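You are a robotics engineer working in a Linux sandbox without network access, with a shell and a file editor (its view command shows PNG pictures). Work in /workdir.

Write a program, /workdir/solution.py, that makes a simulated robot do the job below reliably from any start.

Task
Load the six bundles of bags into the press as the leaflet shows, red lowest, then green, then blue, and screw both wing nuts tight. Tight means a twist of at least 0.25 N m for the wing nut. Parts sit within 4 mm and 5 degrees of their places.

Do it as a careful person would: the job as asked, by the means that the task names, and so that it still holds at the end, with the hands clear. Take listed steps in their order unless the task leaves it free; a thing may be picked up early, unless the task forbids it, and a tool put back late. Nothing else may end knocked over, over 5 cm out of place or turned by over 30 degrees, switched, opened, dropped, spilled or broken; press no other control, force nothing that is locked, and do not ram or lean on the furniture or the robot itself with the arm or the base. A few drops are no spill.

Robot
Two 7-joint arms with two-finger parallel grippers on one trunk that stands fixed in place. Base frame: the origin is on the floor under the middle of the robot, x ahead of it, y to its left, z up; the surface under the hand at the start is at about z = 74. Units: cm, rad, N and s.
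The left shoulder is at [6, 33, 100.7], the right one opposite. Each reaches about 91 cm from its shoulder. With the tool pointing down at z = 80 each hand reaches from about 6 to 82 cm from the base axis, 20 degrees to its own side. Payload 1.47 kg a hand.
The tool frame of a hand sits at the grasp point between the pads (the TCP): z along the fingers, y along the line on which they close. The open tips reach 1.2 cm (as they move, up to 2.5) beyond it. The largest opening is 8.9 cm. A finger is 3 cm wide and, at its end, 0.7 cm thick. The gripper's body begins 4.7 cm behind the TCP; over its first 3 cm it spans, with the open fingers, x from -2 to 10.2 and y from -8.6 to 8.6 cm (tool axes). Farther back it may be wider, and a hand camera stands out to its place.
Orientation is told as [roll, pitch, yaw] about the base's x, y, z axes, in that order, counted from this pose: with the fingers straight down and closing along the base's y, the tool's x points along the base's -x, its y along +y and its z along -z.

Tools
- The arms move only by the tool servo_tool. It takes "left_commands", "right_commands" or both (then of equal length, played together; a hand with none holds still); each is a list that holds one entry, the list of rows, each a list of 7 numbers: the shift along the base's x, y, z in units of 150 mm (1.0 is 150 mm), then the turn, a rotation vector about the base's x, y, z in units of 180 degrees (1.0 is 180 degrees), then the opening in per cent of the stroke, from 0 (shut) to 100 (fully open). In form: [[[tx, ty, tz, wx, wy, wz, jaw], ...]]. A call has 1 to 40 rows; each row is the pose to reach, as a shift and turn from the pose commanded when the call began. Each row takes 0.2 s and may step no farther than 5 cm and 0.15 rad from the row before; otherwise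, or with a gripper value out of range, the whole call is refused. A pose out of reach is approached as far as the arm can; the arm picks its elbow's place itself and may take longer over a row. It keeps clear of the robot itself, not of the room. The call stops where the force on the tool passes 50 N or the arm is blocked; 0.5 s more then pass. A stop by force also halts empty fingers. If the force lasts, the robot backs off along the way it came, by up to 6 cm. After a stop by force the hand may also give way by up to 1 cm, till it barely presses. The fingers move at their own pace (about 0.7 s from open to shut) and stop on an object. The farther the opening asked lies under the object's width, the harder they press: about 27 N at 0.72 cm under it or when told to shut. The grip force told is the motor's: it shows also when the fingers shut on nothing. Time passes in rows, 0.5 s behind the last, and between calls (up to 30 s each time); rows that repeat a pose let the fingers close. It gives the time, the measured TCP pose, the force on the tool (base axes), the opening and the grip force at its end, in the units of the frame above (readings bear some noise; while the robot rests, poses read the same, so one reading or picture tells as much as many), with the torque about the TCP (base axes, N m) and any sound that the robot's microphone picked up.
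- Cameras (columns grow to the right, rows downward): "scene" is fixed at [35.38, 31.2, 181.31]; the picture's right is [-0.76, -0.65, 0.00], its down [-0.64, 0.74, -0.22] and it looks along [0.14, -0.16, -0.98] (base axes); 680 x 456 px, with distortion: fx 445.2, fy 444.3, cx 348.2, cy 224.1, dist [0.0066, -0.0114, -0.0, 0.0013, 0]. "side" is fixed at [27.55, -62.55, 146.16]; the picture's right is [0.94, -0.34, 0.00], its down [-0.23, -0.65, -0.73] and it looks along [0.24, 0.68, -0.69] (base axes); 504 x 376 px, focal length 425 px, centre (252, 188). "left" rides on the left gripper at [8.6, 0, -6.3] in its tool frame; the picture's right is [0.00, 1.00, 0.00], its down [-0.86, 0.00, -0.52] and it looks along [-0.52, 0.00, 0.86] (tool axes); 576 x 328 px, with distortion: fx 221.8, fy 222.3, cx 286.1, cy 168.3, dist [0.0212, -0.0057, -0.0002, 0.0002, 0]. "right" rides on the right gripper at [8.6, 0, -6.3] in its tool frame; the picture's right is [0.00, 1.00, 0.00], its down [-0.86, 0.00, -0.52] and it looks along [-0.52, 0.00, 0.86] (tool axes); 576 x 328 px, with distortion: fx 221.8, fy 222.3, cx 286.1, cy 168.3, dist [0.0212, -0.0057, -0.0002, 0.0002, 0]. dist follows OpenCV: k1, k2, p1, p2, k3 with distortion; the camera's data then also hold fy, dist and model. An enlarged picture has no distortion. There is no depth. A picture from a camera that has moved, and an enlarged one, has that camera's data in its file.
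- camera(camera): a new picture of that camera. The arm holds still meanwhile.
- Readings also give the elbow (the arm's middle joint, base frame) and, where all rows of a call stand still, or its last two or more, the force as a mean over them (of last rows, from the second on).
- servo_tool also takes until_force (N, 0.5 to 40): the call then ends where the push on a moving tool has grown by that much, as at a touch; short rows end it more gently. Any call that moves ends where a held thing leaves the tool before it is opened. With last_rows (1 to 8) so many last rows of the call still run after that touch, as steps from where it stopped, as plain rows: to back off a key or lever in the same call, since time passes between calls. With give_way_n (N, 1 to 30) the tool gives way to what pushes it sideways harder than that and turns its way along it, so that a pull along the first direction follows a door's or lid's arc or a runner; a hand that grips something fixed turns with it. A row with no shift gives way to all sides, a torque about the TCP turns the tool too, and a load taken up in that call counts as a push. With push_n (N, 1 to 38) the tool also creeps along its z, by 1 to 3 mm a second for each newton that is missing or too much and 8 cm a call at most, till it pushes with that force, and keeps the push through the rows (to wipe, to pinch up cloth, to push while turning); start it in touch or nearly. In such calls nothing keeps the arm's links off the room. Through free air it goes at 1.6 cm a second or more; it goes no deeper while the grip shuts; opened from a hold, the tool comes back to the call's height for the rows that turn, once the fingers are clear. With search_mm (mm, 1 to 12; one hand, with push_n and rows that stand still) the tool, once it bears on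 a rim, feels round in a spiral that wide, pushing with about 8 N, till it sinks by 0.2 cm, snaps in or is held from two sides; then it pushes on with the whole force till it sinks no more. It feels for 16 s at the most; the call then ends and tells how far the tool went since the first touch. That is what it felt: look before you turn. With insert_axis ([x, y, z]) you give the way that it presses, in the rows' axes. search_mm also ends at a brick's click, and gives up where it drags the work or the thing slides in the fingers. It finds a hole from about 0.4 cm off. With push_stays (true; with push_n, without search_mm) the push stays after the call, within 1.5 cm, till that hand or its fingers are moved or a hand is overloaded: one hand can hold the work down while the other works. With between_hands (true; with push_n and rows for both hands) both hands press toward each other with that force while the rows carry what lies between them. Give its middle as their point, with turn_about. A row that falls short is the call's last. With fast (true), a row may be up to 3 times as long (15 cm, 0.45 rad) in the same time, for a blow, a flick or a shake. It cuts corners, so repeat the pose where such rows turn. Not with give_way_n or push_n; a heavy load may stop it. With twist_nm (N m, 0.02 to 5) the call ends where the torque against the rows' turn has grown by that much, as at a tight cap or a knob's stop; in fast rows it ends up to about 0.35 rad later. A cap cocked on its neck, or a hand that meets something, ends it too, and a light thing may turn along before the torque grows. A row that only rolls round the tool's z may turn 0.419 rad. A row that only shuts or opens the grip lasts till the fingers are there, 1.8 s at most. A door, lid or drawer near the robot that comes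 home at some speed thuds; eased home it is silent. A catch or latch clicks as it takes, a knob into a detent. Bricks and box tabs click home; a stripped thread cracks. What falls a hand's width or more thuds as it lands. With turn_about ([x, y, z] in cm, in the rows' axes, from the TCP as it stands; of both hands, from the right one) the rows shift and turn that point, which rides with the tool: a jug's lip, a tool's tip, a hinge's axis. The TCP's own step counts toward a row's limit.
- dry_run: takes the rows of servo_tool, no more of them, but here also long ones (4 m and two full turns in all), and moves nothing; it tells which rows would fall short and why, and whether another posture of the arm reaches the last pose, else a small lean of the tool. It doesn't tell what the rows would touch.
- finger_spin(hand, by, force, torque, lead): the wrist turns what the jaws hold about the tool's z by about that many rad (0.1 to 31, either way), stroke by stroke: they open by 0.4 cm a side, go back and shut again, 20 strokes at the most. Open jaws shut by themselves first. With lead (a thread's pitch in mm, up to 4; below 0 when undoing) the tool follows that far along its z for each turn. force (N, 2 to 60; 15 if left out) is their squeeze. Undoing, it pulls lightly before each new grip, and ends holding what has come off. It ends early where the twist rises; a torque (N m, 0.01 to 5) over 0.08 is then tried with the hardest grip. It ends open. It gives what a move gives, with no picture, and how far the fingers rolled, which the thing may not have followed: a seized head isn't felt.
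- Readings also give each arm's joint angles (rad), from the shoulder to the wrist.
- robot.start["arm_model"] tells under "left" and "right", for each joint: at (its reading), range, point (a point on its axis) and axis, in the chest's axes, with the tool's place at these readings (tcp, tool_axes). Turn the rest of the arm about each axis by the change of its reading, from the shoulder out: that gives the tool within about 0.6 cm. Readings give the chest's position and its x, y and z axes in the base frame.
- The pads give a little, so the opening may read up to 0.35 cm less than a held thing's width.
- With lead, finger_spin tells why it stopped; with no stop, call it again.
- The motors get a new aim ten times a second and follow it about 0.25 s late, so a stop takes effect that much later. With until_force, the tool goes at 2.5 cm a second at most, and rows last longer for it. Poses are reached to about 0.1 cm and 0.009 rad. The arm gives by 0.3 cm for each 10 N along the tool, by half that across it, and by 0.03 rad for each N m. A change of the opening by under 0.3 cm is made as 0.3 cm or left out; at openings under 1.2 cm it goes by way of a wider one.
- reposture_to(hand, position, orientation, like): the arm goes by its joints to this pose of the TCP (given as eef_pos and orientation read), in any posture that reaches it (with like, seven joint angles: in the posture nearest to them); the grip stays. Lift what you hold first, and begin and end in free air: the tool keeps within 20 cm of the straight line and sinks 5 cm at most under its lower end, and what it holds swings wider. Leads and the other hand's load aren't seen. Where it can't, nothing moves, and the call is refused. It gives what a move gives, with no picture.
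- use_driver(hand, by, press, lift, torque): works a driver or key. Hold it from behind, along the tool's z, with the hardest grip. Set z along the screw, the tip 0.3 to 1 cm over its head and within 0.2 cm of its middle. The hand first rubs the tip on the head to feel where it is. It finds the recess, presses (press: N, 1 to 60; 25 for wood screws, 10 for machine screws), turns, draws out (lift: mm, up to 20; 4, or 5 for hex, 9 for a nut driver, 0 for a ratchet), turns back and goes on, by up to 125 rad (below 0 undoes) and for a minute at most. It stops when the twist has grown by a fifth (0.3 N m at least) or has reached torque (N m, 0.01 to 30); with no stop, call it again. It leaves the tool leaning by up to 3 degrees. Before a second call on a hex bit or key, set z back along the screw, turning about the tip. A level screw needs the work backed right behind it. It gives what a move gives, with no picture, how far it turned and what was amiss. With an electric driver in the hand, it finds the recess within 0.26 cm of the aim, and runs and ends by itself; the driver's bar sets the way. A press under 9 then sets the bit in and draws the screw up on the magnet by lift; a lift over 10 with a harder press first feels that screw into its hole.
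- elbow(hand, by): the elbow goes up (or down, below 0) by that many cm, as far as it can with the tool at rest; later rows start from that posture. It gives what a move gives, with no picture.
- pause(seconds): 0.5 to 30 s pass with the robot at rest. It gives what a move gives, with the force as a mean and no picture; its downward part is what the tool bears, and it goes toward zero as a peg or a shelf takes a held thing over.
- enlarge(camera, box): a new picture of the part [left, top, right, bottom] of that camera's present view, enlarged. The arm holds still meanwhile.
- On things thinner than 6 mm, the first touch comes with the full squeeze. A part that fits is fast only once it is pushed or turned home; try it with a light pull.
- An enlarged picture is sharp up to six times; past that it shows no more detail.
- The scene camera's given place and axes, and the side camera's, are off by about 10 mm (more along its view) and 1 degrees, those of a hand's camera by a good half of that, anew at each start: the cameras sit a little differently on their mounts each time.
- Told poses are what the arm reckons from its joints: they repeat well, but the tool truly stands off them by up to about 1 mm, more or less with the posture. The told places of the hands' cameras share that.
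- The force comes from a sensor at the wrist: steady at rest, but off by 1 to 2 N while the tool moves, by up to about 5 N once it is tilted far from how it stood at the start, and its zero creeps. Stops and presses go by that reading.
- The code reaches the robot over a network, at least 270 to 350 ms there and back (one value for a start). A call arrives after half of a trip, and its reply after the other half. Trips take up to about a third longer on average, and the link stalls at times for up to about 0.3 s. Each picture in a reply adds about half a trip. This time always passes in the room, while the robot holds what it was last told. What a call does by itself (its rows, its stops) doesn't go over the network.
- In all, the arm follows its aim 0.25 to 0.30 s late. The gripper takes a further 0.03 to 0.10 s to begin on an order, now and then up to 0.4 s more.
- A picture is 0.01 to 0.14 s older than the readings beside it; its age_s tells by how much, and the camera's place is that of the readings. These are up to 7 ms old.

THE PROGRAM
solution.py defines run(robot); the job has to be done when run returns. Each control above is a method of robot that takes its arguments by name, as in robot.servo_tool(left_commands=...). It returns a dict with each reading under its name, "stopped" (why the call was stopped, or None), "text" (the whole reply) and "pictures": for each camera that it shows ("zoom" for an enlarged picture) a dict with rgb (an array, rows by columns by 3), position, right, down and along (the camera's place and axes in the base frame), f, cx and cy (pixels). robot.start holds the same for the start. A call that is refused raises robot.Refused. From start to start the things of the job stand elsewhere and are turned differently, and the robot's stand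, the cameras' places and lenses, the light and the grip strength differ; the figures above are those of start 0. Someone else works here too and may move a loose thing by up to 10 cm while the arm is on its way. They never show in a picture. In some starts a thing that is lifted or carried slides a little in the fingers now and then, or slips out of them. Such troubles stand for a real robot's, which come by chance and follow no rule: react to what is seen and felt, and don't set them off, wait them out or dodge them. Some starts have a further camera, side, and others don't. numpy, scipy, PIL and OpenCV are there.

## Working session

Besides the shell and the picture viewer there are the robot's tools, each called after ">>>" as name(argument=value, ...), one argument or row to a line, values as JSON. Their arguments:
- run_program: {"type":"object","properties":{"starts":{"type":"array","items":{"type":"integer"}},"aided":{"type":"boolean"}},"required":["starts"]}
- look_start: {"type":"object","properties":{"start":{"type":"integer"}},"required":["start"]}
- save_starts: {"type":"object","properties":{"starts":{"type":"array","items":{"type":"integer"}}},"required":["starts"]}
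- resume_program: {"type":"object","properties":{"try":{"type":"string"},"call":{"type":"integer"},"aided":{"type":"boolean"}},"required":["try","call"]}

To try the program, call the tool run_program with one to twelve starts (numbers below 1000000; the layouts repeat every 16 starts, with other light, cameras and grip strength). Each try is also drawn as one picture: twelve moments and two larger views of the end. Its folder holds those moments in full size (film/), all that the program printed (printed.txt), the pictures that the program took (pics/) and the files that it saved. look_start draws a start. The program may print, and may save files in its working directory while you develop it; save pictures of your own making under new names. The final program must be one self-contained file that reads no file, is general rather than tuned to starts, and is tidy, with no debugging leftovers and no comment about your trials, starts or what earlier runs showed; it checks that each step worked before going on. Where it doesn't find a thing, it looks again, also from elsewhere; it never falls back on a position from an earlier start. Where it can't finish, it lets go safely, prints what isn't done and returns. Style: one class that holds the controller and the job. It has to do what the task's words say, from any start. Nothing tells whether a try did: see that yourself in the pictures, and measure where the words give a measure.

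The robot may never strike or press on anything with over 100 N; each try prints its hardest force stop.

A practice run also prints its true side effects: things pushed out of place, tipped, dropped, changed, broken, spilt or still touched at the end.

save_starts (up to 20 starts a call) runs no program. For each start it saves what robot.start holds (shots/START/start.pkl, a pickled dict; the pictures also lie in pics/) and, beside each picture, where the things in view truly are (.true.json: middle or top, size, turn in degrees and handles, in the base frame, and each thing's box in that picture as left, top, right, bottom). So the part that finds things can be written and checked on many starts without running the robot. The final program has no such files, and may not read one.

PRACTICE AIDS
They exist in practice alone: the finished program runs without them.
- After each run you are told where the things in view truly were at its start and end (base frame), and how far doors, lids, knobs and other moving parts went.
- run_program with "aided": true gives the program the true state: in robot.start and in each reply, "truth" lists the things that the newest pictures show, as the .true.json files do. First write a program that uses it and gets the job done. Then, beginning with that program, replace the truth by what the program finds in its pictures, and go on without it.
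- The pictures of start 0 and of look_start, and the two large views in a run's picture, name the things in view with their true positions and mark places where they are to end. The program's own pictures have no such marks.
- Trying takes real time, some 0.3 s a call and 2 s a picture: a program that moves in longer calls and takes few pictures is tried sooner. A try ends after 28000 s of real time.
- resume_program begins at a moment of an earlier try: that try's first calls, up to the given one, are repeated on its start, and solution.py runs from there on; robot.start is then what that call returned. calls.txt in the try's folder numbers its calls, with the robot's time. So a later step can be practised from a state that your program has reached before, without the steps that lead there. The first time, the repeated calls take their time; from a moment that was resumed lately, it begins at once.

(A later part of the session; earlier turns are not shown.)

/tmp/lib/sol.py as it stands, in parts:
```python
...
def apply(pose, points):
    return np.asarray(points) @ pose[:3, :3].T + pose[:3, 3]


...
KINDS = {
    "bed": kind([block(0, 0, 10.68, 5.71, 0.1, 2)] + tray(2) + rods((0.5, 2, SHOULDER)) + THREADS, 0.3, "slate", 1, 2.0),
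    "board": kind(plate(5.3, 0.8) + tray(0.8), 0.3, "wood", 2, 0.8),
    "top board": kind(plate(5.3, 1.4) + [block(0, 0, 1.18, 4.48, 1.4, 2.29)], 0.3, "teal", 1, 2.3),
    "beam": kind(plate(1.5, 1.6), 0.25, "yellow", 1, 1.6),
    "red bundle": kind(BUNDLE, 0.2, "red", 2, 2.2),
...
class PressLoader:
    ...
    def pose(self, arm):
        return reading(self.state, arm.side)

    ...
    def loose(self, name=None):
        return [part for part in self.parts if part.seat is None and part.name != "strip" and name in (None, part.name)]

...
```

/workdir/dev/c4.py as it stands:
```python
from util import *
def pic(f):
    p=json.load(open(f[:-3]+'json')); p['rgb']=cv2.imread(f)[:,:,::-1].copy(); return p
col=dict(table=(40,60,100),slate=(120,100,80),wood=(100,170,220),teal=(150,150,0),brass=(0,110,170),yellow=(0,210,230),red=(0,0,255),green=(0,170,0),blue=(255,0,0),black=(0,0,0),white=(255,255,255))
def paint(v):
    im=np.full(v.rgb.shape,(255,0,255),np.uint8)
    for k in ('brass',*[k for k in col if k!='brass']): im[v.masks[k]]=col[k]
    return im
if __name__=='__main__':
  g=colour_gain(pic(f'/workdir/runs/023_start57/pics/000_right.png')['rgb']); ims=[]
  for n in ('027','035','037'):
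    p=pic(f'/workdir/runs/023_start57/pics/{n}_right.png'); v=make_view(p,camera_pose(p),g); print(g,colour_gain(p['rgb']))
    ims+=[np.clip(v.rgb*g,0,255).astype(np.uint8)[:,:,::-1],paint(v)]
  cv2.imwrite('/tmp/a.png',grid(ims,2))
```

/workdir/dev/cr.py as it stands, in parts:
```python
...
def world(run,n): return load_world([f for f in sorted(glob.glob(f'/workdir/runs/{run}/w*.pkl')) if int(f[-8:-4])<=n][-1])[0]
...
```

>>> run_program(
  starts=[48,57,58,59,60,61,62,63,64,68],
  aided=true,
)

```text
start 48: the program ran to its end; ended at 1405 s after 533 calls; force stops 0; side effects: none; picture: runs/026_start48/film.png
truly, at the start (base frame, cm): press bed middle [63.4, 10.9, 83.1], turned -85.0 degrees; red banded bundle middle [62.8, 47.6, 75.1], turned 90.0 degrees; red banded bundle middle [59.4, -16.8, 75.1], turned 83.0 degrees; press board middle [43.3, 35.3, 74.8], turned 105.0 degrees; green banded bundle middle [60.2, -7.4, 75.1], turned -109.0 degrees; green banded bundle middle [59.5, 36.5, 75.1], turned -46.0 degrees; press board middle [36.0, -20.0, 74.8], turned 129.0 degrees; blue banded bundle middle [63.6, 26.4, 75.1], turned -93.0 degrees; blue banded bundle middle [67.3, -26.2, 75.1], turned 0.0 degrees; top board middle [40.8, 10.2, 75.1], turned -126.0 degrees; press beam middle [74.3, 35.8, 74.8], turned -92.0 degrees; rubber buffer middle [73.9, 17.6, 74.9], turned 142.0 degrees; rubber buffer middle [73.7, 8.2, 74.9], turned 12.0 degrees; washer middle [74.6, -6.3, 75.9], turned -90.0 degrees; washer middle [74.6, -12.3, 75.9], turned -90.0 degrees; wing nut middle [84.9, -7.7, 74.9], turned 64.0 degrees
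truly, at the end (base frame, cm): press bed middle [63.4, 10.9, 83.1], turned -85.0 degrees; red banded bundle middle [63.0, 14.6, 77.1], turned -85.0 degrees; red banded bundle middle [63.8, 7.3, 77.1], turned -85.0 degrees; press board middle [63.4, 11.0, 79.0], turned 95.0 degrees; green banded bundle middle [63.7, 7.4, 80.1], turned -85.0 degrees; green banded bundle middle [63.1, 14.7, 80.1], turned 95.0 degrees; press board middle [63.5, 11.0, 82.0], turned 95.0 degrees; blue banded bundle middle [63.8, 7.4, 83.1], turned 95.0 degrees; blue banded bundle middle [63.1, 14.6, 83.1], turned 95.0 degrees; top board middle [63.5, 10.9, 85.3], turned -85.0 degrees; press beam middle [63.4, 10.9, 87.3], turned -85.0 degrees; rubber buffer middle [64.1, 2.2, 89.0], turned -138.0 degrees; rubber buffer middle [63.9, 23.2, 75.2], turned -45.0 degrees; washer middle [74.6, -6.3, 75.9], turned -90.0 degrees; washer middle [74.6, -12.3, 75.9], turned -90.0 degrees; wing nut middle [84.9, -7.7, 74.9], turned 64.0 degrees
testdrop red bundle 108
Trouble: test drop.
testdrop board 274
Trouble: test drop.
Trouble: the board is not in the fingers.
testdrop beam 398
Trouble: test drop.
testdrop beam 440
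Trouble: test drop.
testdrop buffer 482
Trouble: test drop.
Trouble: the buffer is not as it was.
Trouble: there is no way to fetch a buffer.
Trouble: there is no way to fetch a buffer.
Trouble: there is no way to fetch a buffer.
Trouble: there is no way to fetch a buffer.
Trouble: there is no way to fetch a buffer.
Trouble: there is no way to fetch a buffer.
Trouble: there is no way to fetch a buffer.
Trouble: there is no way to fetch a buffer.
Trouble: there is no way to fetch a buffer.
Trouble: there is no way to fetch a buffer.
Giving up, as there is no way to fetch a buffer. Not done: loading the buffer layer, loading the washer layer, loading the nut layer, tightening the wing nuts.
calls 531 time 1405.3

start 57: the program ran to its end; ended at 1124 s after 471 calls; force stops 0; side effects: none; picture: runs/026_start57/film.png
truly, at the start (base frame, cm): press bed middle [60.8, 4.4, 83.1], turned -89.0 degrees; red banded bundle middle [65.6, 37.1, 75.1], turned 101.0 degrees; red banded bundle middle [60.8, -25.4, 75.1], turned 1.0 degrees; press board middle [48.1, 32.4, 74.8], turned -79.0 degrees; green banded bundle middle [61.4, -15.0, 75.1], turned -110.0 degrees; green banded bundle middle [65.6, 24.4, 75.1], turned -97.0 degrees; press board middle [40.1, -21.6, 74.8], turned -53.0 degrees; blue banded bundle middle [87.8, 36.6, 75.1], turned -157.0 degrees; blue banded bundle middle [83.1, -30.7, 75.1], turned 160.0 degrees; top board middle [38.9, 4.9, 75.1], turned 63.0 degrees; press beam middle [74.2, 29.2, 74.8], turned -90.0 degrees; rubber buffer middle [71.6, 10.0, 74.9], turned 168.0 degrees; rubber buffer middle [89.2, -21.0, 74.9], turned 103.0 degrees; washer middle [74.6, -11.3, 75.9], turned -90.0 degrees; washer middle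 [74.6, -17.3, 75.9], turned -90.0 degrees; wing nut middle [58.6, -35.9, 74.9], turned -49.0 degrees
truly, at the end (base frame, cm): press bed middle [60.8, 4.4, 83.1], turned -89.0 degrees; red banded bundle middle [58.4, 21.2, 76.7], turned -88.0 degrees; red banded bundle middle [60.7, 8.1, 77.1], turned -89.0 degrees; press board middle [48.1, 32.4, 74.8], turned -79.0 degrees; green banded bundle middle [61.4, -15.0, 75.1], turned -110.0 degrees; green banded bundle middle [65.6, 24.5, 75.1], turned -97.0 degrees; press board middle [40.1, -21.6, 74.8], turned -53.0 degrees; blue banded bundle middle [87.8, 36.6, 75.1], turned -157.0 degrees; blue banded bundle middle [83.1, -30.7, 75.1], turned 160.0 degrees; top board middle [38.9, 4.9, 75.1], turned 63.0 degrees; press beam middle [74.2, 29.2, 74.8], turned -90.0 degrees; rubber buffer middle [47.9, 2.0, 74.9], turned -102.0 degrees; rubber buffer middle [89.2, -21.0, 74.9], turned 103.0 degrees; washer middle [74.6, -11.3, 75.9], turned -90.0 degrees; washer middle [74.6, -17.3, 75.9], turned -90.0 degrees; wing nut middle [58.6, -35.9, 74.9], turned -49.0 degrees
Trouble: stopped in row 5 (right hand): the held thing left the tool; the commanded pose is now the measured one.
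testdrop red bundle 113
Trouble: test drop.
testdrop red bundle 131
Trouble: test drop.
testdrop red bundle 150
Trouble: test drop.
Trouble: a red bundle is missing.
Trouble: a red bundle is missing.
Trouble: a red bundle is missing.
Trouble: a red bundle is missing.
Trouble: a red bundle is missing.
Trouble: the red bundle is not as it was.
Trouble: a red bundle is missing.
Trouble: a red bundle is missing.
Giving up, as a red bundle is missing. Not done: loading the red bundle layer, loading the board layer, loading the green bundle layer, loading the board layer, loading the blue bundle layer, loading the top board layer, loading the beam layer, loading the buffer layer, loading the washer layer, loading the nut layer, tightening the wing nuts.
calls 461 time 1123.6

start 58: the program ran to its end; ended at 997 s after 419 calls; force stops 0; side effects: none; picture: runs/026_start58/film.png
truly, at the start (base frame, cm): press bed middle [63.4, 2.9, 83.1], turned -89.0 degrees; red banded bundle middle [61.4, 39.1, 75.1], turned -155.0 degrees; red banded bundle middle [60.7, -24.7, 75.1], turned -77.0 degrees; press board middle [43.4, 30.4, 74.8], turned 172.0 degrees; green banded bundle middle [63.4, -16.9, 75.1], turned -87.0 degrees; green banded bundle middle [62.1, 28.4, 75.1], turned -87.0 degrees; press board middle [35.0, -7.4, 74.8], turned -93.0 degrees; blue banded bundle middle [63.7, 18.7, 75.1], turned -98.0 degrees; blue banded bundle middle [64.4, -37.1, 75.1], turned -55.0 degrees; top board middle [39.8, 12.8, 75.1], turned -176.0 degrees; press beam middle [73.6, 30.3, 74.8], turned -94.0 degrees; rubber buffer middle [73.5, 9.1, 74.9], turned 6.0 degrees; rubber buffer middle [51.5, -14.5, 74.9], turned -178.0 degrees; washer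 middle [73.6, -16.8, 75.9], turned -89.0 degrees; washer middle [73.6, -22.8, 75.9], turned -89.0 degrees; wing nut middle [81.8, -26.8, 74.9], turned 50.0 degrees
truly, at the end (base frame, cm): press bed middle [63.4, 2.9, 83.1], turned -89.0 degrees; red banded bundle middle [63.4, 6.5, 77.1], turned 91.0 degrees; red banded bundle middle [56.1, -11.1, 76.5], turned 86.0 degrees; press board middle [43.4, 30.4, 74.8], turned 172.0 degrees; green banded bundle middle [64.5, -17.1, 75.1], turned -90.0 degrees; green banded bundle middle [62.1, 28.4, 75.1], turned -87.0 degrees; press board middle [35.0, -7.4, 74.8], turned -93.0 degrees; blue banded bundle middle [63.7, 18.7, 75.1], turned -98.0 degrees; blue banded bundle middle [64.4, -37.1, 75.1], turned -55.0 degrees; top board middle [39.8, 12.8, 75.1], turned -176.0 degrees; press beam middle [73.6, 30.3, 74.8], turned -94.0 degrees; rubber buffer middle [48.1, 2.0, 75.2], turned -89.0 degrees; rubber buffer middle [50.3, -15.4, 74.9], turned 150.0 degrees; washer middle [73.6, -16.8, 75.9], turned -89.0 degrees; washer middle [73.6, -22.8, 75.9], turned -89.0 degrees; wing nut middle [81.8, -26.8, 74.9], turned 50.0 degrees
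testdrop buffer 46
Trouble: test drop.
testdrop red bundle 83
Trouble: test drop.
Trouble: the red bundle can't be made out in the fingers.
testdrop red bundle 145
Trouble: test drop.
Trouble: the red bundle is not as it was.
testdrop red bundle 193
Trouble: test drop.
Trouble: the red bundle is not as it was.
Trouble: a red bundle is missing.
Trouble: the red bundle is not as it was.
Trouble: a red bundle is missing.
Trouble: the red bundle is not as it was.
Trouble: a red bundle is missing.
Trouble: the red bundle is not as it was.
Giving up, as the red bundle is not as it was. Not done: loading the red bundle layer, loading the board layer, loading the green bundle layer, loading the board layer, loading the blue bundle layer, loading the top board layer, loading the beam layer, loading the buffer layer, loading the washer layer, loading the nut layer, tightening the wing nuts.
calls 419 time 997.1

start 59: the program ran to its end; ended at 1375 s after 590 calls; force stops 0; side effects: none; picture: runs/026_start59/film.png
truly, at the start (base frame, cm): press bed middle [63.3, 4.2, 83.1], turned -87.0 degrees; red banded bundle middle [54.5, 40.0, 75.1], turned -98.0 degrees; red banded bundle middle [39.4, -26.8, 75.1], turned 100.0 degrees; press board middle [35.7, 22.9, 74.8], turned -152.0 degrees; green banded bundle middle [64.5, -13.8, 75.1], turned 23.0 degrees; green banded bundle middle [63.4, 31.5, 75.1], turned -101.0 degrees; press board middle [43.1, -11.3, 74.8], turned -180.0 degrees; blue banded bundle middle [62.9, 21.7, 75.1], turned -98.0 degrees; blue banded bundle middle [52.3, -32.0, 75.1], turned -135.0 degrees; top board middle [40.4, 5.6, 75.1], turned 4.0 degrees; press beam middle [74.2, 30.3, 74.8], turned -83.0 degrees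; rubber buffer middle [73.7, 16.2, 74.9], turned 75.0 degrees; rubber buffer middle [73.8, 10.5, 74.9], turned 16.0 degrees; washer middle [73.6, -14.1, 75.9], turned -91.0 degrees; washer middle [73.5, -20.1, 75.9], turned -91.0 degrees; wing nut middle [53.2, -20.5, 74.9], turned -7.0 degrees
truly, at the end (base frame, cm): press bed middle [63.3, 4.2, 83.1], turned -87.0 degrees; red banded bundle middle [63.6, 0.5, 77.1], turned 93.0 degrees; red banded bundle middle [63.1, 7.8, 77.1], turned -86.0 degrees; press board middle [63.3, 4.3, 82.0], turned -87.0 degrees; green banded bundle middle [63.0, 7.8, 80.1], turned -86.0 degrees; green banded bundle middle [63.3, 0.5, 80.1], turned 94.0 degrees; press board middle [63.2, 4.1, 79.0], turned -87.0 degrees; blue banded bundle middle [63.4, 0.7, 83.1], turned -87.0 degrees; blue banded bundle middle [63.1, 8.0, 83.1], turned 93.0 degrees; top board middle [63.3, 4.2, 85.3], turned -86.0 degrees; press beam middle [63.3, 4.1, 87.3], turned -87.0 degrees; rubber buffer middle [63.8, -4.6, 89.0], turned 147.0 degrees; rubber buffer middle [62.8, 13.0, 89.0], turned -30.0 degrees; washer middle [62.7, 13.0, 90.0], turned -80.0 degrees; washer middle [63.8, -4.6, 90.0], turned -81.0 degrees; wing nut middle [63.8, -4.6, 92.2], turned -46.0 degrees
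Trouble: the buffer is not in the fingers.
Trouble: the red bundle is not as it was.
testdrop red bundle 77
Trouble: test drop.
testdrop red bundle 93
Trouble: test drop.
testdrop red bundle 110
Trouble: test drop.
testdrop board 245
Trouble: test drop.
testdrop buffer 379
Trouble: test drop.
Trouble: the nut has rolled.
testdrop nut 495
Trouble: test drop.
Trouble: stopped in row 2 (left hand): the held thing left the tool; the commanded pose is now the measured one.
Trouble: the nut is not in the fingers.
The press is loaded and both wing nuts are tight.
calls 590 time 1374.7

start 60: the program ran to its end; ended at 1006 s after 378 calls; force stops 0; side effects: none; picture: runs/026_start60/film.png
truly, at the start (base frame, cm): press bed middle [64.5, 8.8, 83.1], turned -89.0 degrees; red banded bundle middle [65.1, 44.1, 75.1], turned -71.0 degrees; red banded bundle middle [56.6, -19.0, 75.1], turned -157.0 degrees; press board middle [46.7, 32.9, 74.8], turned 9.0 degrees; green banded bundle middle [58.3, -7.1, 75.1], turned -94.0 degrees; green banded bundle middle [65.0, 34.4, 75.1], turned -90.0 degrees; press board middle [41.8, -10.6, 74.8], turned -108.0 degrees; blue banded bundle middle [65.7, 27.5, 75.1], turned -94.0 degrees; blue banded bundle middle [56.8, -32.8, 75.1], turned -136.0 degrees; top board middle [39.1, 10.8, 75.1], turned -175.0 degrees; press beam middle [74.3, 34.1, 74.8], turned -91.0 degrees; rubber buffer middle [54.0, 16.2, 74.9], turned 70.0 degrees; rubber buffer middle [73.7, 2.3, 74.9], turned -85.0 degrees; washer middle [74.1, -4.7, 75.9], turned -90.0 degrees; washer middle [74.2, -10.7, 75.9], turned -90.0 degrees; wing nut middle [70.8, -26.2, 74.9], turned -137.0 degrees
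truly, at the end (base frame, cm): press bed middle [64.5, 8.8, 83.1], turned -89.0 degrees; red banded bundle middle [64.6, 5.2, 77.1], turned -89.0 degrees; red banded bundle middle [64.4, 12.5, 77.1], turned -89.0 degrees; press board middle [64.5, 8.8, 82.0], turned 91.0 degrees; green banded bundle middle [64.4, 12.6, 80.1], turned -89.0 degrees; green banded bundle middle [64.6, 5.3, 80.1], turned -89.0 degrees; press board middle [64.5, 8.9, 79.0], turned 91.0 degrees; blue banded bundle middle [64.7, 5.2, 83.1], turned -89.0 degrees; top board middle [64.5, 8.8, 85.3], turned 91.0 degrees; press beam middle [64.4, 8.8, 87.3], turned -89.0 degrees; rubber buffer middle [60.1, 12.0, 86.5], turned 71.0 degrees; rubber buffer middle [53.9, 7.9, 74.9], turned 7.0 degrees; washer middle [74.1, -4.7, 75.9], turned -90.0 degrees; washer middle [74.2, -10.7, 75.9], turned -90.0 degrees; wing nut middle [70.8, -26.2, 74.9], turned -137.0 degrees; wing nut middle [88.9, -28.6, 74.9], turned 93.0 degrees
testdrop red bundle 90
Trouble: test drop.
testdrop board 211
Trouble: test drop.
testdrop buffer 355
Trouble: test drop.
Trouble: there is no way to fetch a buffer.
Trouble: there is no way to fetch a buffer.
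Trouble: there is no way to fetch a buffer.
Trouble: there is no way to fetch a buffer.
Trouble: there is no way to fetch a buffer.
Trouble: there is no way to fetch a buffer.
Trouble: there is no way to fetch a buffer.
Trouble: there is no way to fetch a buffer.
Trouble: there is no way to fetch a buffer.
Trouble: there is no way to fetch a buffer.
Trouble: there is no way to fetch a buffer.
Giving up, as there is no way to fetch a buffer. Not done: loading the buffer layer, loading the washer layer, loading the nut layer, tightening the wing nuts.
calls 378 time 1006.2

start 61: the program ran to its end; ended at 2039 s after 871 calls; force stops 0; side effects: prs board0 was dropped, not set down; prs bundle red0 was dropped, not set down; prs beam was dropped, not set down; prs platen was dropped, not set down; picture: runs/026_start61/film.png
truly, at the start (base frame, cm): press bed middle [63.3, 4.5, 83.1], turned -92.0 degrees; red banded bundle middle [55.8, 32.3, 75.1], turned 169.0 degrees; red banded bundle middle [68.0, -23.0, 75.1], turned 5.0 degrees; press board middle [39.6, 28.8, 74.8], turned 42.0 degrees; green banded bundle middle [64.1, -11.3, 75.1], turned -98.0 degrees; green banded bundle middle [77.7, 38.9, 75.1], turned -5.0 degrees; press board middle [42.3, -25.2, 74.8], turned -138.0 degrees; blue banded bundle middle [66.2, 23.1, 75.1], turned -88.0 degrees; blue banded bundle middle [59.5, -32.2, 75.1], turned -171.0 degrees; top board middle [42.0, 3.2, 75.1], turned 79.0 degrees; press beam middle [74.7, 21.0, 74.8], turned -90.0 degrees; rubber buffer middle [58.2, -22.1, 74.9], turned 152.0 degrees; rubber buffer middle [74.8, -1.9, 74.9], turned -60.0 degrees; washer middle [74.6, -11.3, 75.9], turned -90.0 degrees; washer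 middle [74.6, -17.3, 75.9], turned -90.0 degrees; wing nut middle [82.9, -23.1, 74.9], turned -44.0 degrees
truly, at the end (base frame, cm): press bed middle [63.3, 4.5, 83.1], turned -92.0 degrees; red banded bundle middle [63.3, 0.8, 77.1], turned -92.0 degrees; red banded bundle middle [63.5, 8.2, 77.1], turned -92.0 degrees; press board middle [63.3, 4.6, 82.0], turned -92.0 degrees; green banded bundle middle [63.5, 8.2, 80.1], turned 88.0 degrees; green banded bundle middle [63.0, 1.0, 80.1], turned -92.0 degrees; press board middle [63.3, 4.5, 79.0], turned 88.0 degrees; blue banded bundle middle [63.2, 1.0, 83.1], turned -92.0 degrees; blue banded bundle middle [63.4, 8.3, 83.1], turned -92.0 degrees; top board middle [63.3, 4.5, 85.3], turned 89.0 degrees; press beam middle [68.7, 19.1, 75.5], turned -49.0 degrees; rubber buffer middle [58.2, -22.1, 74.9], turned 152.0 degrees; rubber buffer middle [51.0, 2.0, 74.9], turned -152.0 degrees; washer middle [74.6, -11.3, 75.9], turned -90.0 degrees; washer middle [74.6, -17.3, 75.9], turned -90.0 degrees; wing nut middle [82.9, -23.1, 74.9], turned -44.0 degrees
testdrop red bundle 65
Trouble: test drop.
Trouble: the red bundle is not as it was.
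Trouble: a red bundle is missing.
testdrop board 309
Trouble: test drop.
Trouble: the board has rolled.
testdrop top board 402
Trouble: test drop.
testdrop beam 453
Trouble: test drop.
testdrop beam 471
Trouble: test drop.
testdrop beam 488
Trouble: test drop.
Trouble: a beam is missing.
Trouble: a beam is missing.
Trouble: a beam is missing.
Trouble: a beam is missing.
Trouble: a beam is missing.
Trouble: a beam is missing.
Trouble: a beam is missing.
Trouble: a beam is missing.
Trouble: a beam is missing.
Giving up, as a beam is missing. Not done: loading the beam layer, loading the buffer layer, loading the washer layer, loading the nut layer, tightening the wing nuts.
calls 862 time 2038.8

start 62: the program ran to its end; ended at 1125 s after 505 calls; force stops 0; side effects: none; picture: runs/026_start62/film.png
truly, at the start (base frame, cm): press bed middle [60.6, 15.9, 83.1], turned -96.0 degrees; red banded bundle middle [67.7, 48.4, 75.1], turned -65.0 degrees; red banded bundle middle [64.1, -12.5, 75.1], turned -82.0 degrees; press board middle [47.6, 42.9, 74.8], turned -86.0 degrees; green banded bundle middle [65.0, -1.4, 75.1], turned -84.0 degrees; green banded bundle middle [67.1, 40.0, 75.1], turned -90.0 degrees; press board middle [44.2, -10.6, 74.8], turned 173.0 degrees; blue banded bundle middle [62.4, 33.1, 75.1], turned -88.0 degrees; blue banded bundle middle [53.1, -28.0, 75.1], turned 170.0 degrees; top board middle [42.0, 14.7, 75.1], turned -103.0 degrees; press beam middle [85.1, 45.9, 74.8], turned 21.0 degrees; rubber buffer middle [75.4, 25.1, 74.9], turned -17.0 degrees; rubber buffer middle [53.6, 0.3, 74.9], turned -142.0 degrees; washer middle [73.5, -0.5, 75.9], turned -90.0 degrees; washer middle [73.5, -6.5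, 75.9], turned -90.0 degrees; wing nut middle [75.4, -30.7, 74.9], turned -177.0 degrees
truly, at the end (base frame, cm): press bed middle [60.6, 15.9, 83.1], turned -96.0 degrees; red banded bundle middle [61.0, 19.5, 77.1], turned -96.0 degrees; red banded bundle middle [60.3, 12.3, 77.1], turned -96.0 degrees; press board middle [60.6, 15.9, 79.0], turned -96.0 degrees; green banded bundle middle [60.9, 19.6, 80.1], turned -96.0 degrees; green banded bundle middle [60.2, 12.3, 80.1], turned -96.0 degrees; press board middle [60.5, 15.8, 82.0], turned 84.0 degrees; blue banded bundle middle [60.9, 19.4, 83.1], turned 84.0 degrees; blue banded bundle middle [60.1, 12.3, 83.1], turned -96.0 degrees; top board middle [60.6, 15.9, 85.3], turned -96.0 degrees; press beam middle [60.5, 16.0, 87.3], turned 84.0 degrees; rubber buffer middle [61.5, 24.6, 89.0], turned 166.0 degrees; rubber buffer middle [59.5, 7.1, 89.0], turned 154.0 degrees; washer middle [61.6, 24.7, 90.0], turned -112.0 degrees; washer middle [59.6, 7.2, 90.0], turned -69.0 degrees; wing nut middle [59.6, 7.1, 92.2], turned 124.0 degrees
testdrop blue bundle 206
Trouble: test drop.
testdrop blue bundle 248
Trouble: test drop.
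Trouble: the beam has shifted in the fingers.
Trouble: the nut has rolled.
testdrop nut 465
Trouble: test drop.
The press is loaded and both wing nuts are tight.
calls 505 time 1125.1

start 63: the program ran to its end; ended at 1191 s after 518 calls; force stops 0; side effects: prs board0 was dropped, not set down; prs bundle green1 was dropped, not set down; prs bundle green0 was dropped, not set down; prs bundle red1 was dropped, not set down; prs bundle blue0 was dropped, not set down; picture: runs/026_start63/film.png
truly, at the start (base frame, cm): press bed middle [64.3, 4.5, 83.1], turned -85.0 degrees; red banded bundle middle [65.3, 36.4, 75.1], turned -87.0 degrees; red banded bundle middle [77.7, -44.4, 75.1], turned 54.0 degrees; press board middle [38.0, 27.1, 74.8], turned -37.0 degrees; green banded bundle middle [62.9, -12.5, 75.1], turned -79.0 degrees; green banded bundle middle [61.8, 28.7, 75.1], turned -98.0 degrees; press board middle [44.3, -13.1, 74.8], turned 29.0 degrees; blue banded bundle middle [63.3, 21.2, 75.1], turned -86.0 degrees; blue banded bundle middle [82.5, -28.3, 75.1], turned -12.0 degrees; top board middle [41.9, 7.3, 75.1], turned -15.0 degrees; press beam middle [83.1, 37.7, 74.8], turned -23.0 degrees; rubber buffer middle [74.9, 26.7, 74.9], turned 87.0 degrees; rubber buffer middle [74.3, -4.1, 74.9], turned -88.0 degrees; washer middle [74.1, -11.8, 75.9], turned -89.0 degrees; washer middle [74.3, -17.8, 75.9], turned -89.0 degrees; wing nut middle [50.5, -31.1, 74.9], turned -12.0 degrees
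truly, at the end (base frame, cm): press bed middle [64.3, 4.5, 83.1], turned -85.0 degrees; red banded bundle middle [64.7, 0.9, 77.1], turned -85.0 degrees; red banded bundle middle [64.1, 8.2, 77.1], turned 94.0 degrees; press board middle [64.4, 4.6, 82.0], turned 95.0 degrees; green banded bundle middle [64.0, 8.2, 80.1], turned -86.0 degrees; green banded bundle middle [64.7, 1.0, 80.1], turned -86.0 degrees; press board middle [64.3, 4.6, 79.0], turned 94.0 degrees; blue banded bundle middle [64.6, 1.0, 83.1], turned 95.0 degrees; blue banded bundle middle [82.5, -28.3, 75.1], turned -12.0 degrees; top board middle [41.9, 7.3, 75.1], turned -15.0 degrees; press beam middle [83.1, 37.7, 74.8], turned -23.0 degrees; rubber buffer middle [74.9, 26.7, 74.9], turned 87.0 degrees; rubber buffer middle [53.9, 13.9, 74.9], turned -173.0 degrees; washer middle [74.1, -11.8, 75.9], turned -89.0 degrees; washer middle [74.3, -17.8, 75.9], turned -89.0 degrees; wing nut middle [50.5, -31.1, 74.9], turned -12.0 degrees
Trouble: stopped in row 6 (left hand): the held thing left the tool; the commanded pose is now the measured one.
testdrop red bundle 86
Trouble: test drop.
testdrop red bundle 103
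Trouble: test drop.
Trouble: it found no way there; nothing moved.
Trouble: the red bundle is not as it was.
testdrop green bundle 232
Trouble: test drop.
testdrop green bundle 275
Trouble: test drop.
Trouble: stopped in row 7 (left hand): the held thing left the tool; the commanded pose is now the measured one.
testdrop board 331
Trouble: test drop.
testdrop blue bundle 372
Trouble: test drop.
testdrop blue bundle 432
Trouble: test drop.
Trouble: there is no way to fetch a blue bundle.
Trouble: there is no way to fetch a blue bundle.
Trouble: there is no way to fetch a blue bundle.
Trouble: there is no way to fetch a blue bundle.
Trouble: there is no way to fetch a blue bundle.
Trouble: there is no way to fetch a blue bundle.
Trouble: there is no way to fetch a blue bundle.
Trouble: there is no way to fetch a blue bundle.
Trouble: there is no way to fetch a blue bundle.
Trouble: there is no way to fetch a blue bundle.
Giving up, as there is no way to fetch a blue bundle. Not done: loading the blue bundle layer, loading the top board layer, loading the beam layer, loading the buffer layer, loading the washer layer, loading the nut layer, tightening the wing nuts.
calls 516 time 1190.6

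start 64: the program ran to its end; ended at 2215 s after 958 calls; force stops 0; side effects: prs bundle blue0 was dropped, not set down; prs bundle red0 was dropped, not set down; prs platen was dropped, not set down; prs board1 was dropped, not set down; prs bundle red1 was dropped, not set down; picture: runs/026_start64/film.png
truly, at the start (base frame, cm): press bed middle [63.4, 10.9, 83.1], turned -85.0 degrees; red banded bundle middle [62.8, 47.6, 75.1], turned 90.0 degrees; red banded bundle middle [59.4, -16.8, 75.1], turned 83.0 degrees; press board middle [43.3, 35.3, 74.8], turned 105.0 degrees; green banded bundle middle [60.2, -7.4, 75.1], turned -109.0 degrees; green banded bundle middle [59.5, 36.5, 75.1], turned -46.0 degrees; press board middle [36.0, -20.0, 74.8], turned 129.0 degrees; blue banded bundle middle [63.6, 26.4, 75.1], turned -93.0 degrees; blue banded bundle middle [67.3, -26.2, 75.1], turned 0.0 degrees; top board middle [40.8, 10.2, 75.1], turned -126.0 degrees; press beam middle [74.3, 35.8, 74.8], turned -92.0 degrees; rubber buffer middle [73.9, 17.6, 74.9], turned 142.0 degrees; rubber buffer middle [73.7, 8.2, 74.9], turned 12.0 degrees; washer middle [74.6, -6.3, 75.9], turned -90.0 degrees; washer middle [74.6, -12.3, 75.9], turned -90.0 degrees; wing nut middle [84.9, -7.7, 74.9], turned 64.0 degrees
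truly, at the end (base frame, cm): press bed middle [63.4, 10.9, 83.1], turned -85.0 degrees; red banded bundle middle [63.6, 7.4, 77.1], turned -86.0 degrees; red banded bundle middle [63.1, 14.6, 77.1], turned 95.0 degrees; press board middle [63.4, 10.8, 79.0], turned 95.0 degrees; green banded bundle middle [63.1, 14.5, 80.1], turned -85.0 degrees; green banded bundle middle [63.8, 7.2, 80.1], turned -85.0 degrees; press board middle [63.4, 11.0, 82.0], turned -85.0 degrees; blue banded bundle middle [63.7, 7.4, 83.1], turned -85.0 degrees; blue banded bundle middle [63.1, 14.7, 83.1], turned 95.0 degrees; top board middle [63.4, 10.9, 85.3], turned -85.0 degrees; press beam middle [63.3, 10.9, 87.3], turned 95.0 degrees; rubber buffer middle [62.8, 19.7, 89.0], turned 21.0 degrees; rubber buffer middle [64.2, 2.2, 89.0], turned 35.0 degrees; washer middle [64.1, 2.2, 90.0], turned 23.0 degrees; washer middle [62.7, 19.6, 90.0], turned 179.0 degrees; wing nut middle [62.7, 19.7, 92.2], turned 13.0 degrees
testdrop blue bundle 42
Trouble: test drop.
testdrop buffer 80
Trouble: test drop.
testdrop blue bundle 97
Trouble: test drop.
testdrop red bundle 134
Trouble: test drop.
testdrop red bundle 155
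Trouble: test drop.
testdrop red bundle 229
Trouble: test drop.
Trouble: the red bundle is not as it was.
Trouble: a red bundle is missing.
Trouble: the red bundle has rolled.
testdrop board 421
Trouble: test drop.
testdrop board 438
Trouble: test drop.
testdrop top board 524
Trouble: test drop.
testdrop buffer 616
Trouble: test drop.
testdrop washer 659
Trouble: test drop.
Trouble: the washer is not as it was.
testdrop washer 734
Trouble: test drop.
Trouble: the washer is not as it was.
Trouble: the washer is not in the fingers.
Trouble: the washer is not in the fingers.
The press is loaded and both wing nuts are tight.
calls 957 time 2214.6

start 68: the program ran to its end; ended at 1836 s after 801 calls; force stops 0; side effects: none; picture: runs/026_start68/film.png
truly, at the start (base frame, cm): press bed middle [61.1, 3.1, 83.1], turned -95.0 degrees; red banded bundle middle [62.7, 40.6, 75.1], turned -54.0 degrees; red banded bundle middle [64.5, -20.8, 75.1], turned -90.0 degrees; press board middle [35.8, 23.7, 74.8], turned 60.0 degrees; green banded bundle middle [84.0, -30.5, 75.1], turned 158.0 degrees; green banded bundle middle [60.0, 29.2, 75.1], turned -103.0 degrees; press board middle [39.1, -19.5, 74.8], turned -171.0 degrees; blue banded bundle middle [61.8, 20.1, 75.1], turned -88.0 degrees; blue banded bundle middle [74.4, -38.7, 75.1], turned -178.0 degrees; top board middle [37.8, -0.3, 75.1], turned 27.0 degrees; press beam middle [73.4, 34.4, 74.8], turned -89.0 degrees; rubber buffer middle [84.6, 31.4, 74.9], turned 9.0 degrees; rubber buffer middle [73.2, 8.6, 74.9], turned -118.0 degrees; washer middle [73.0, -9.0, 75.9], turned -88.0 degrees; washer middle [73.2, -15.0, 75.9], turned -88.0 degrees; wing nut middle [62.8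, -27.1, 74.9], turned -38.0 degrees
truly, at the end (base frame, cm): press bed middle [61.1, 3.1, 83.1], turned -95.0 degrees; red banded bundle middle [61.4, 6.8, 77.1], turned -95.0 degrees; red banded bundle middle [60.8, -0.5, 77.1], turned -95.0 degrees; press board middle [61.1, 3.1, 82.0], turned 85.0 degrees; green banded bundle middle [61.3, 6.7, 80.1], turned 86.0 degrees; green banded bundle middle [60.8, -0.5, 80.1], turned 86.0 degrees; press board middle [61.1, 3.1, 79.0], turned -94.0 degrees; blue banded bundle middle [60.9, -0.5, 83.1], turned 86.0 degrees; blue banded bundle middle [61.4, 6.8, 83.1], turned -95.0 degrees; top board middle [61.0, 3.0, 85.3], turned 85.0 degrees; press beam middle [61.0, 3.1, 87.3], turned -94.0 degrees; rubber buffer middle [61.8, 11.9, 89.0], turned -118.0 degrees; rubber buffer middle [60.3, -5.7, 89.0], turned 124.0 degrees; washer middle [60.4, -5.6, 90.0], turned 168.0 degrees; washer middle [61.8, 11.9, 90.0], turned -175.0 degrees; wing nut middle [60.3, -5.7, 92.2], turned 25.0 degrees
Trouble: the red bundle is not as it was.
testdrop red bundle 120
Trouble: test drop.
testdrop blue bundle 314
Trouble: test drop.
Trouble: stopped in row 6 (left hand): the held thing left the tool; the commanded pose is now the measured one.
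testdrop beam 397
Trouble: test drop.
Trouble: the beam has shifted in the fingers.
testdrop buffer 439
Trouble: test drop.
testdrop buffer 481
Trouble: test drop.
testdrop buffer 500
Trouble: test drop.
testdrop washer 644
Trouble: test drop.
testdrop washer 662
Trouble: test drop.
Trouble: stopped in row 7 (right hand): the held thing left the tool; the commanded pose is now the measured one.
Trouble: the nut has rolled.
testdrop nut 786
Trouble: test drop.
Trouble: there is no way to fetch a nut.
Trouble: there is no way to fetch a nut.
Trouble: there is no way to fetch a nut.
Trouble: there is no way to fetch a nut.
Trouble: there is no way to fetch a nut.
Trouble: there is no way to fetch a nut.
Trouble: there is no way to fetch a nut.
Trouble: there is no way to fetch a nut.
Trouble: there is no way to fetch a nut.
Giving up, as there is no way to fetch a nut. Not done: loading the nut layer, tightening the wing nuts.
calls 801 time 1835.7
```

```bash
cd /workdir/dev; cat > c5.py <<'E'
from cr import *
from c4 import pic
import os
ims=[]
for s,n in ((48,520),(57,170),(58,230),(60,368),(61,520),(63,470),(68,795)):
    run=f'026_start{s}'; P=world(run,9999)
    print(s,[(p.name,apply(p.pose,KINDS[p.name].shape.middle).round(1).tolist(),p.pose[2,:3].round(2).tolist()) for p in P.loose() if p.name.endswith({48:'buffer',57:'red bundle',58:'red bundle',60:'buffer',61:'beam',63:'blue bundle',68:'nut'}[s])])
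    im=cv2.imread(f'/workdir/runs/{run}/film/'+sorted(os.listdir(f'/workdir/runs/{run}/film'))[11]); ims.append(im)
print(sorted(os.listdir(f'/workdir/runs/{run}/film')),im.shape)
E
python c5.py; cd ..; for s in 48 57 58 60 61 63 68; do grep -A22 TESTDROP runs/026_start$s/log.txt | tail -22 | grep "camera\|enlarge\|TESTDROP" | awk '{printf "%s ",$1}'; ls runs/026_start$s/pics/*.png | wc -l; done
```

```text
48 [('buffer', [63.9, 23.3, 75.3], [0.0, 1.0, 0.0])]
57 []
58 [('red bundle', [56.3, -10.2, 75.1], [-0.0, -0.0, 1.0])]
60 [('buffer', [54.0, 8.0, 74.9], [0.0, 0.0, 1.0]), ('buffer', [58.1, 12.9, 75.3], [-0.0, 1.0, 0.0])]
61 []
63 [('blue bundle', [82.6, -28.2, 75.1], [0.0, 0.0, 1.0])]
68 [('nut', [75.3, -3.2, 75.2], [0.0, -0.0, 1.0])]
['00_0s.png', '01_43s.png', '02_128s.png', '03_203s.png', '04_313s.png', '05_428s.png', '06_655s.png', '07_901s.png', '08_1112s.png', '09_1303s.png', '10_1612s.png', '11_1836s.png'] (400, 640, 3)
488 113
156 161 159
201 127
363 367 83
494 498 501 272
440 444 447 449 123
792 184
```

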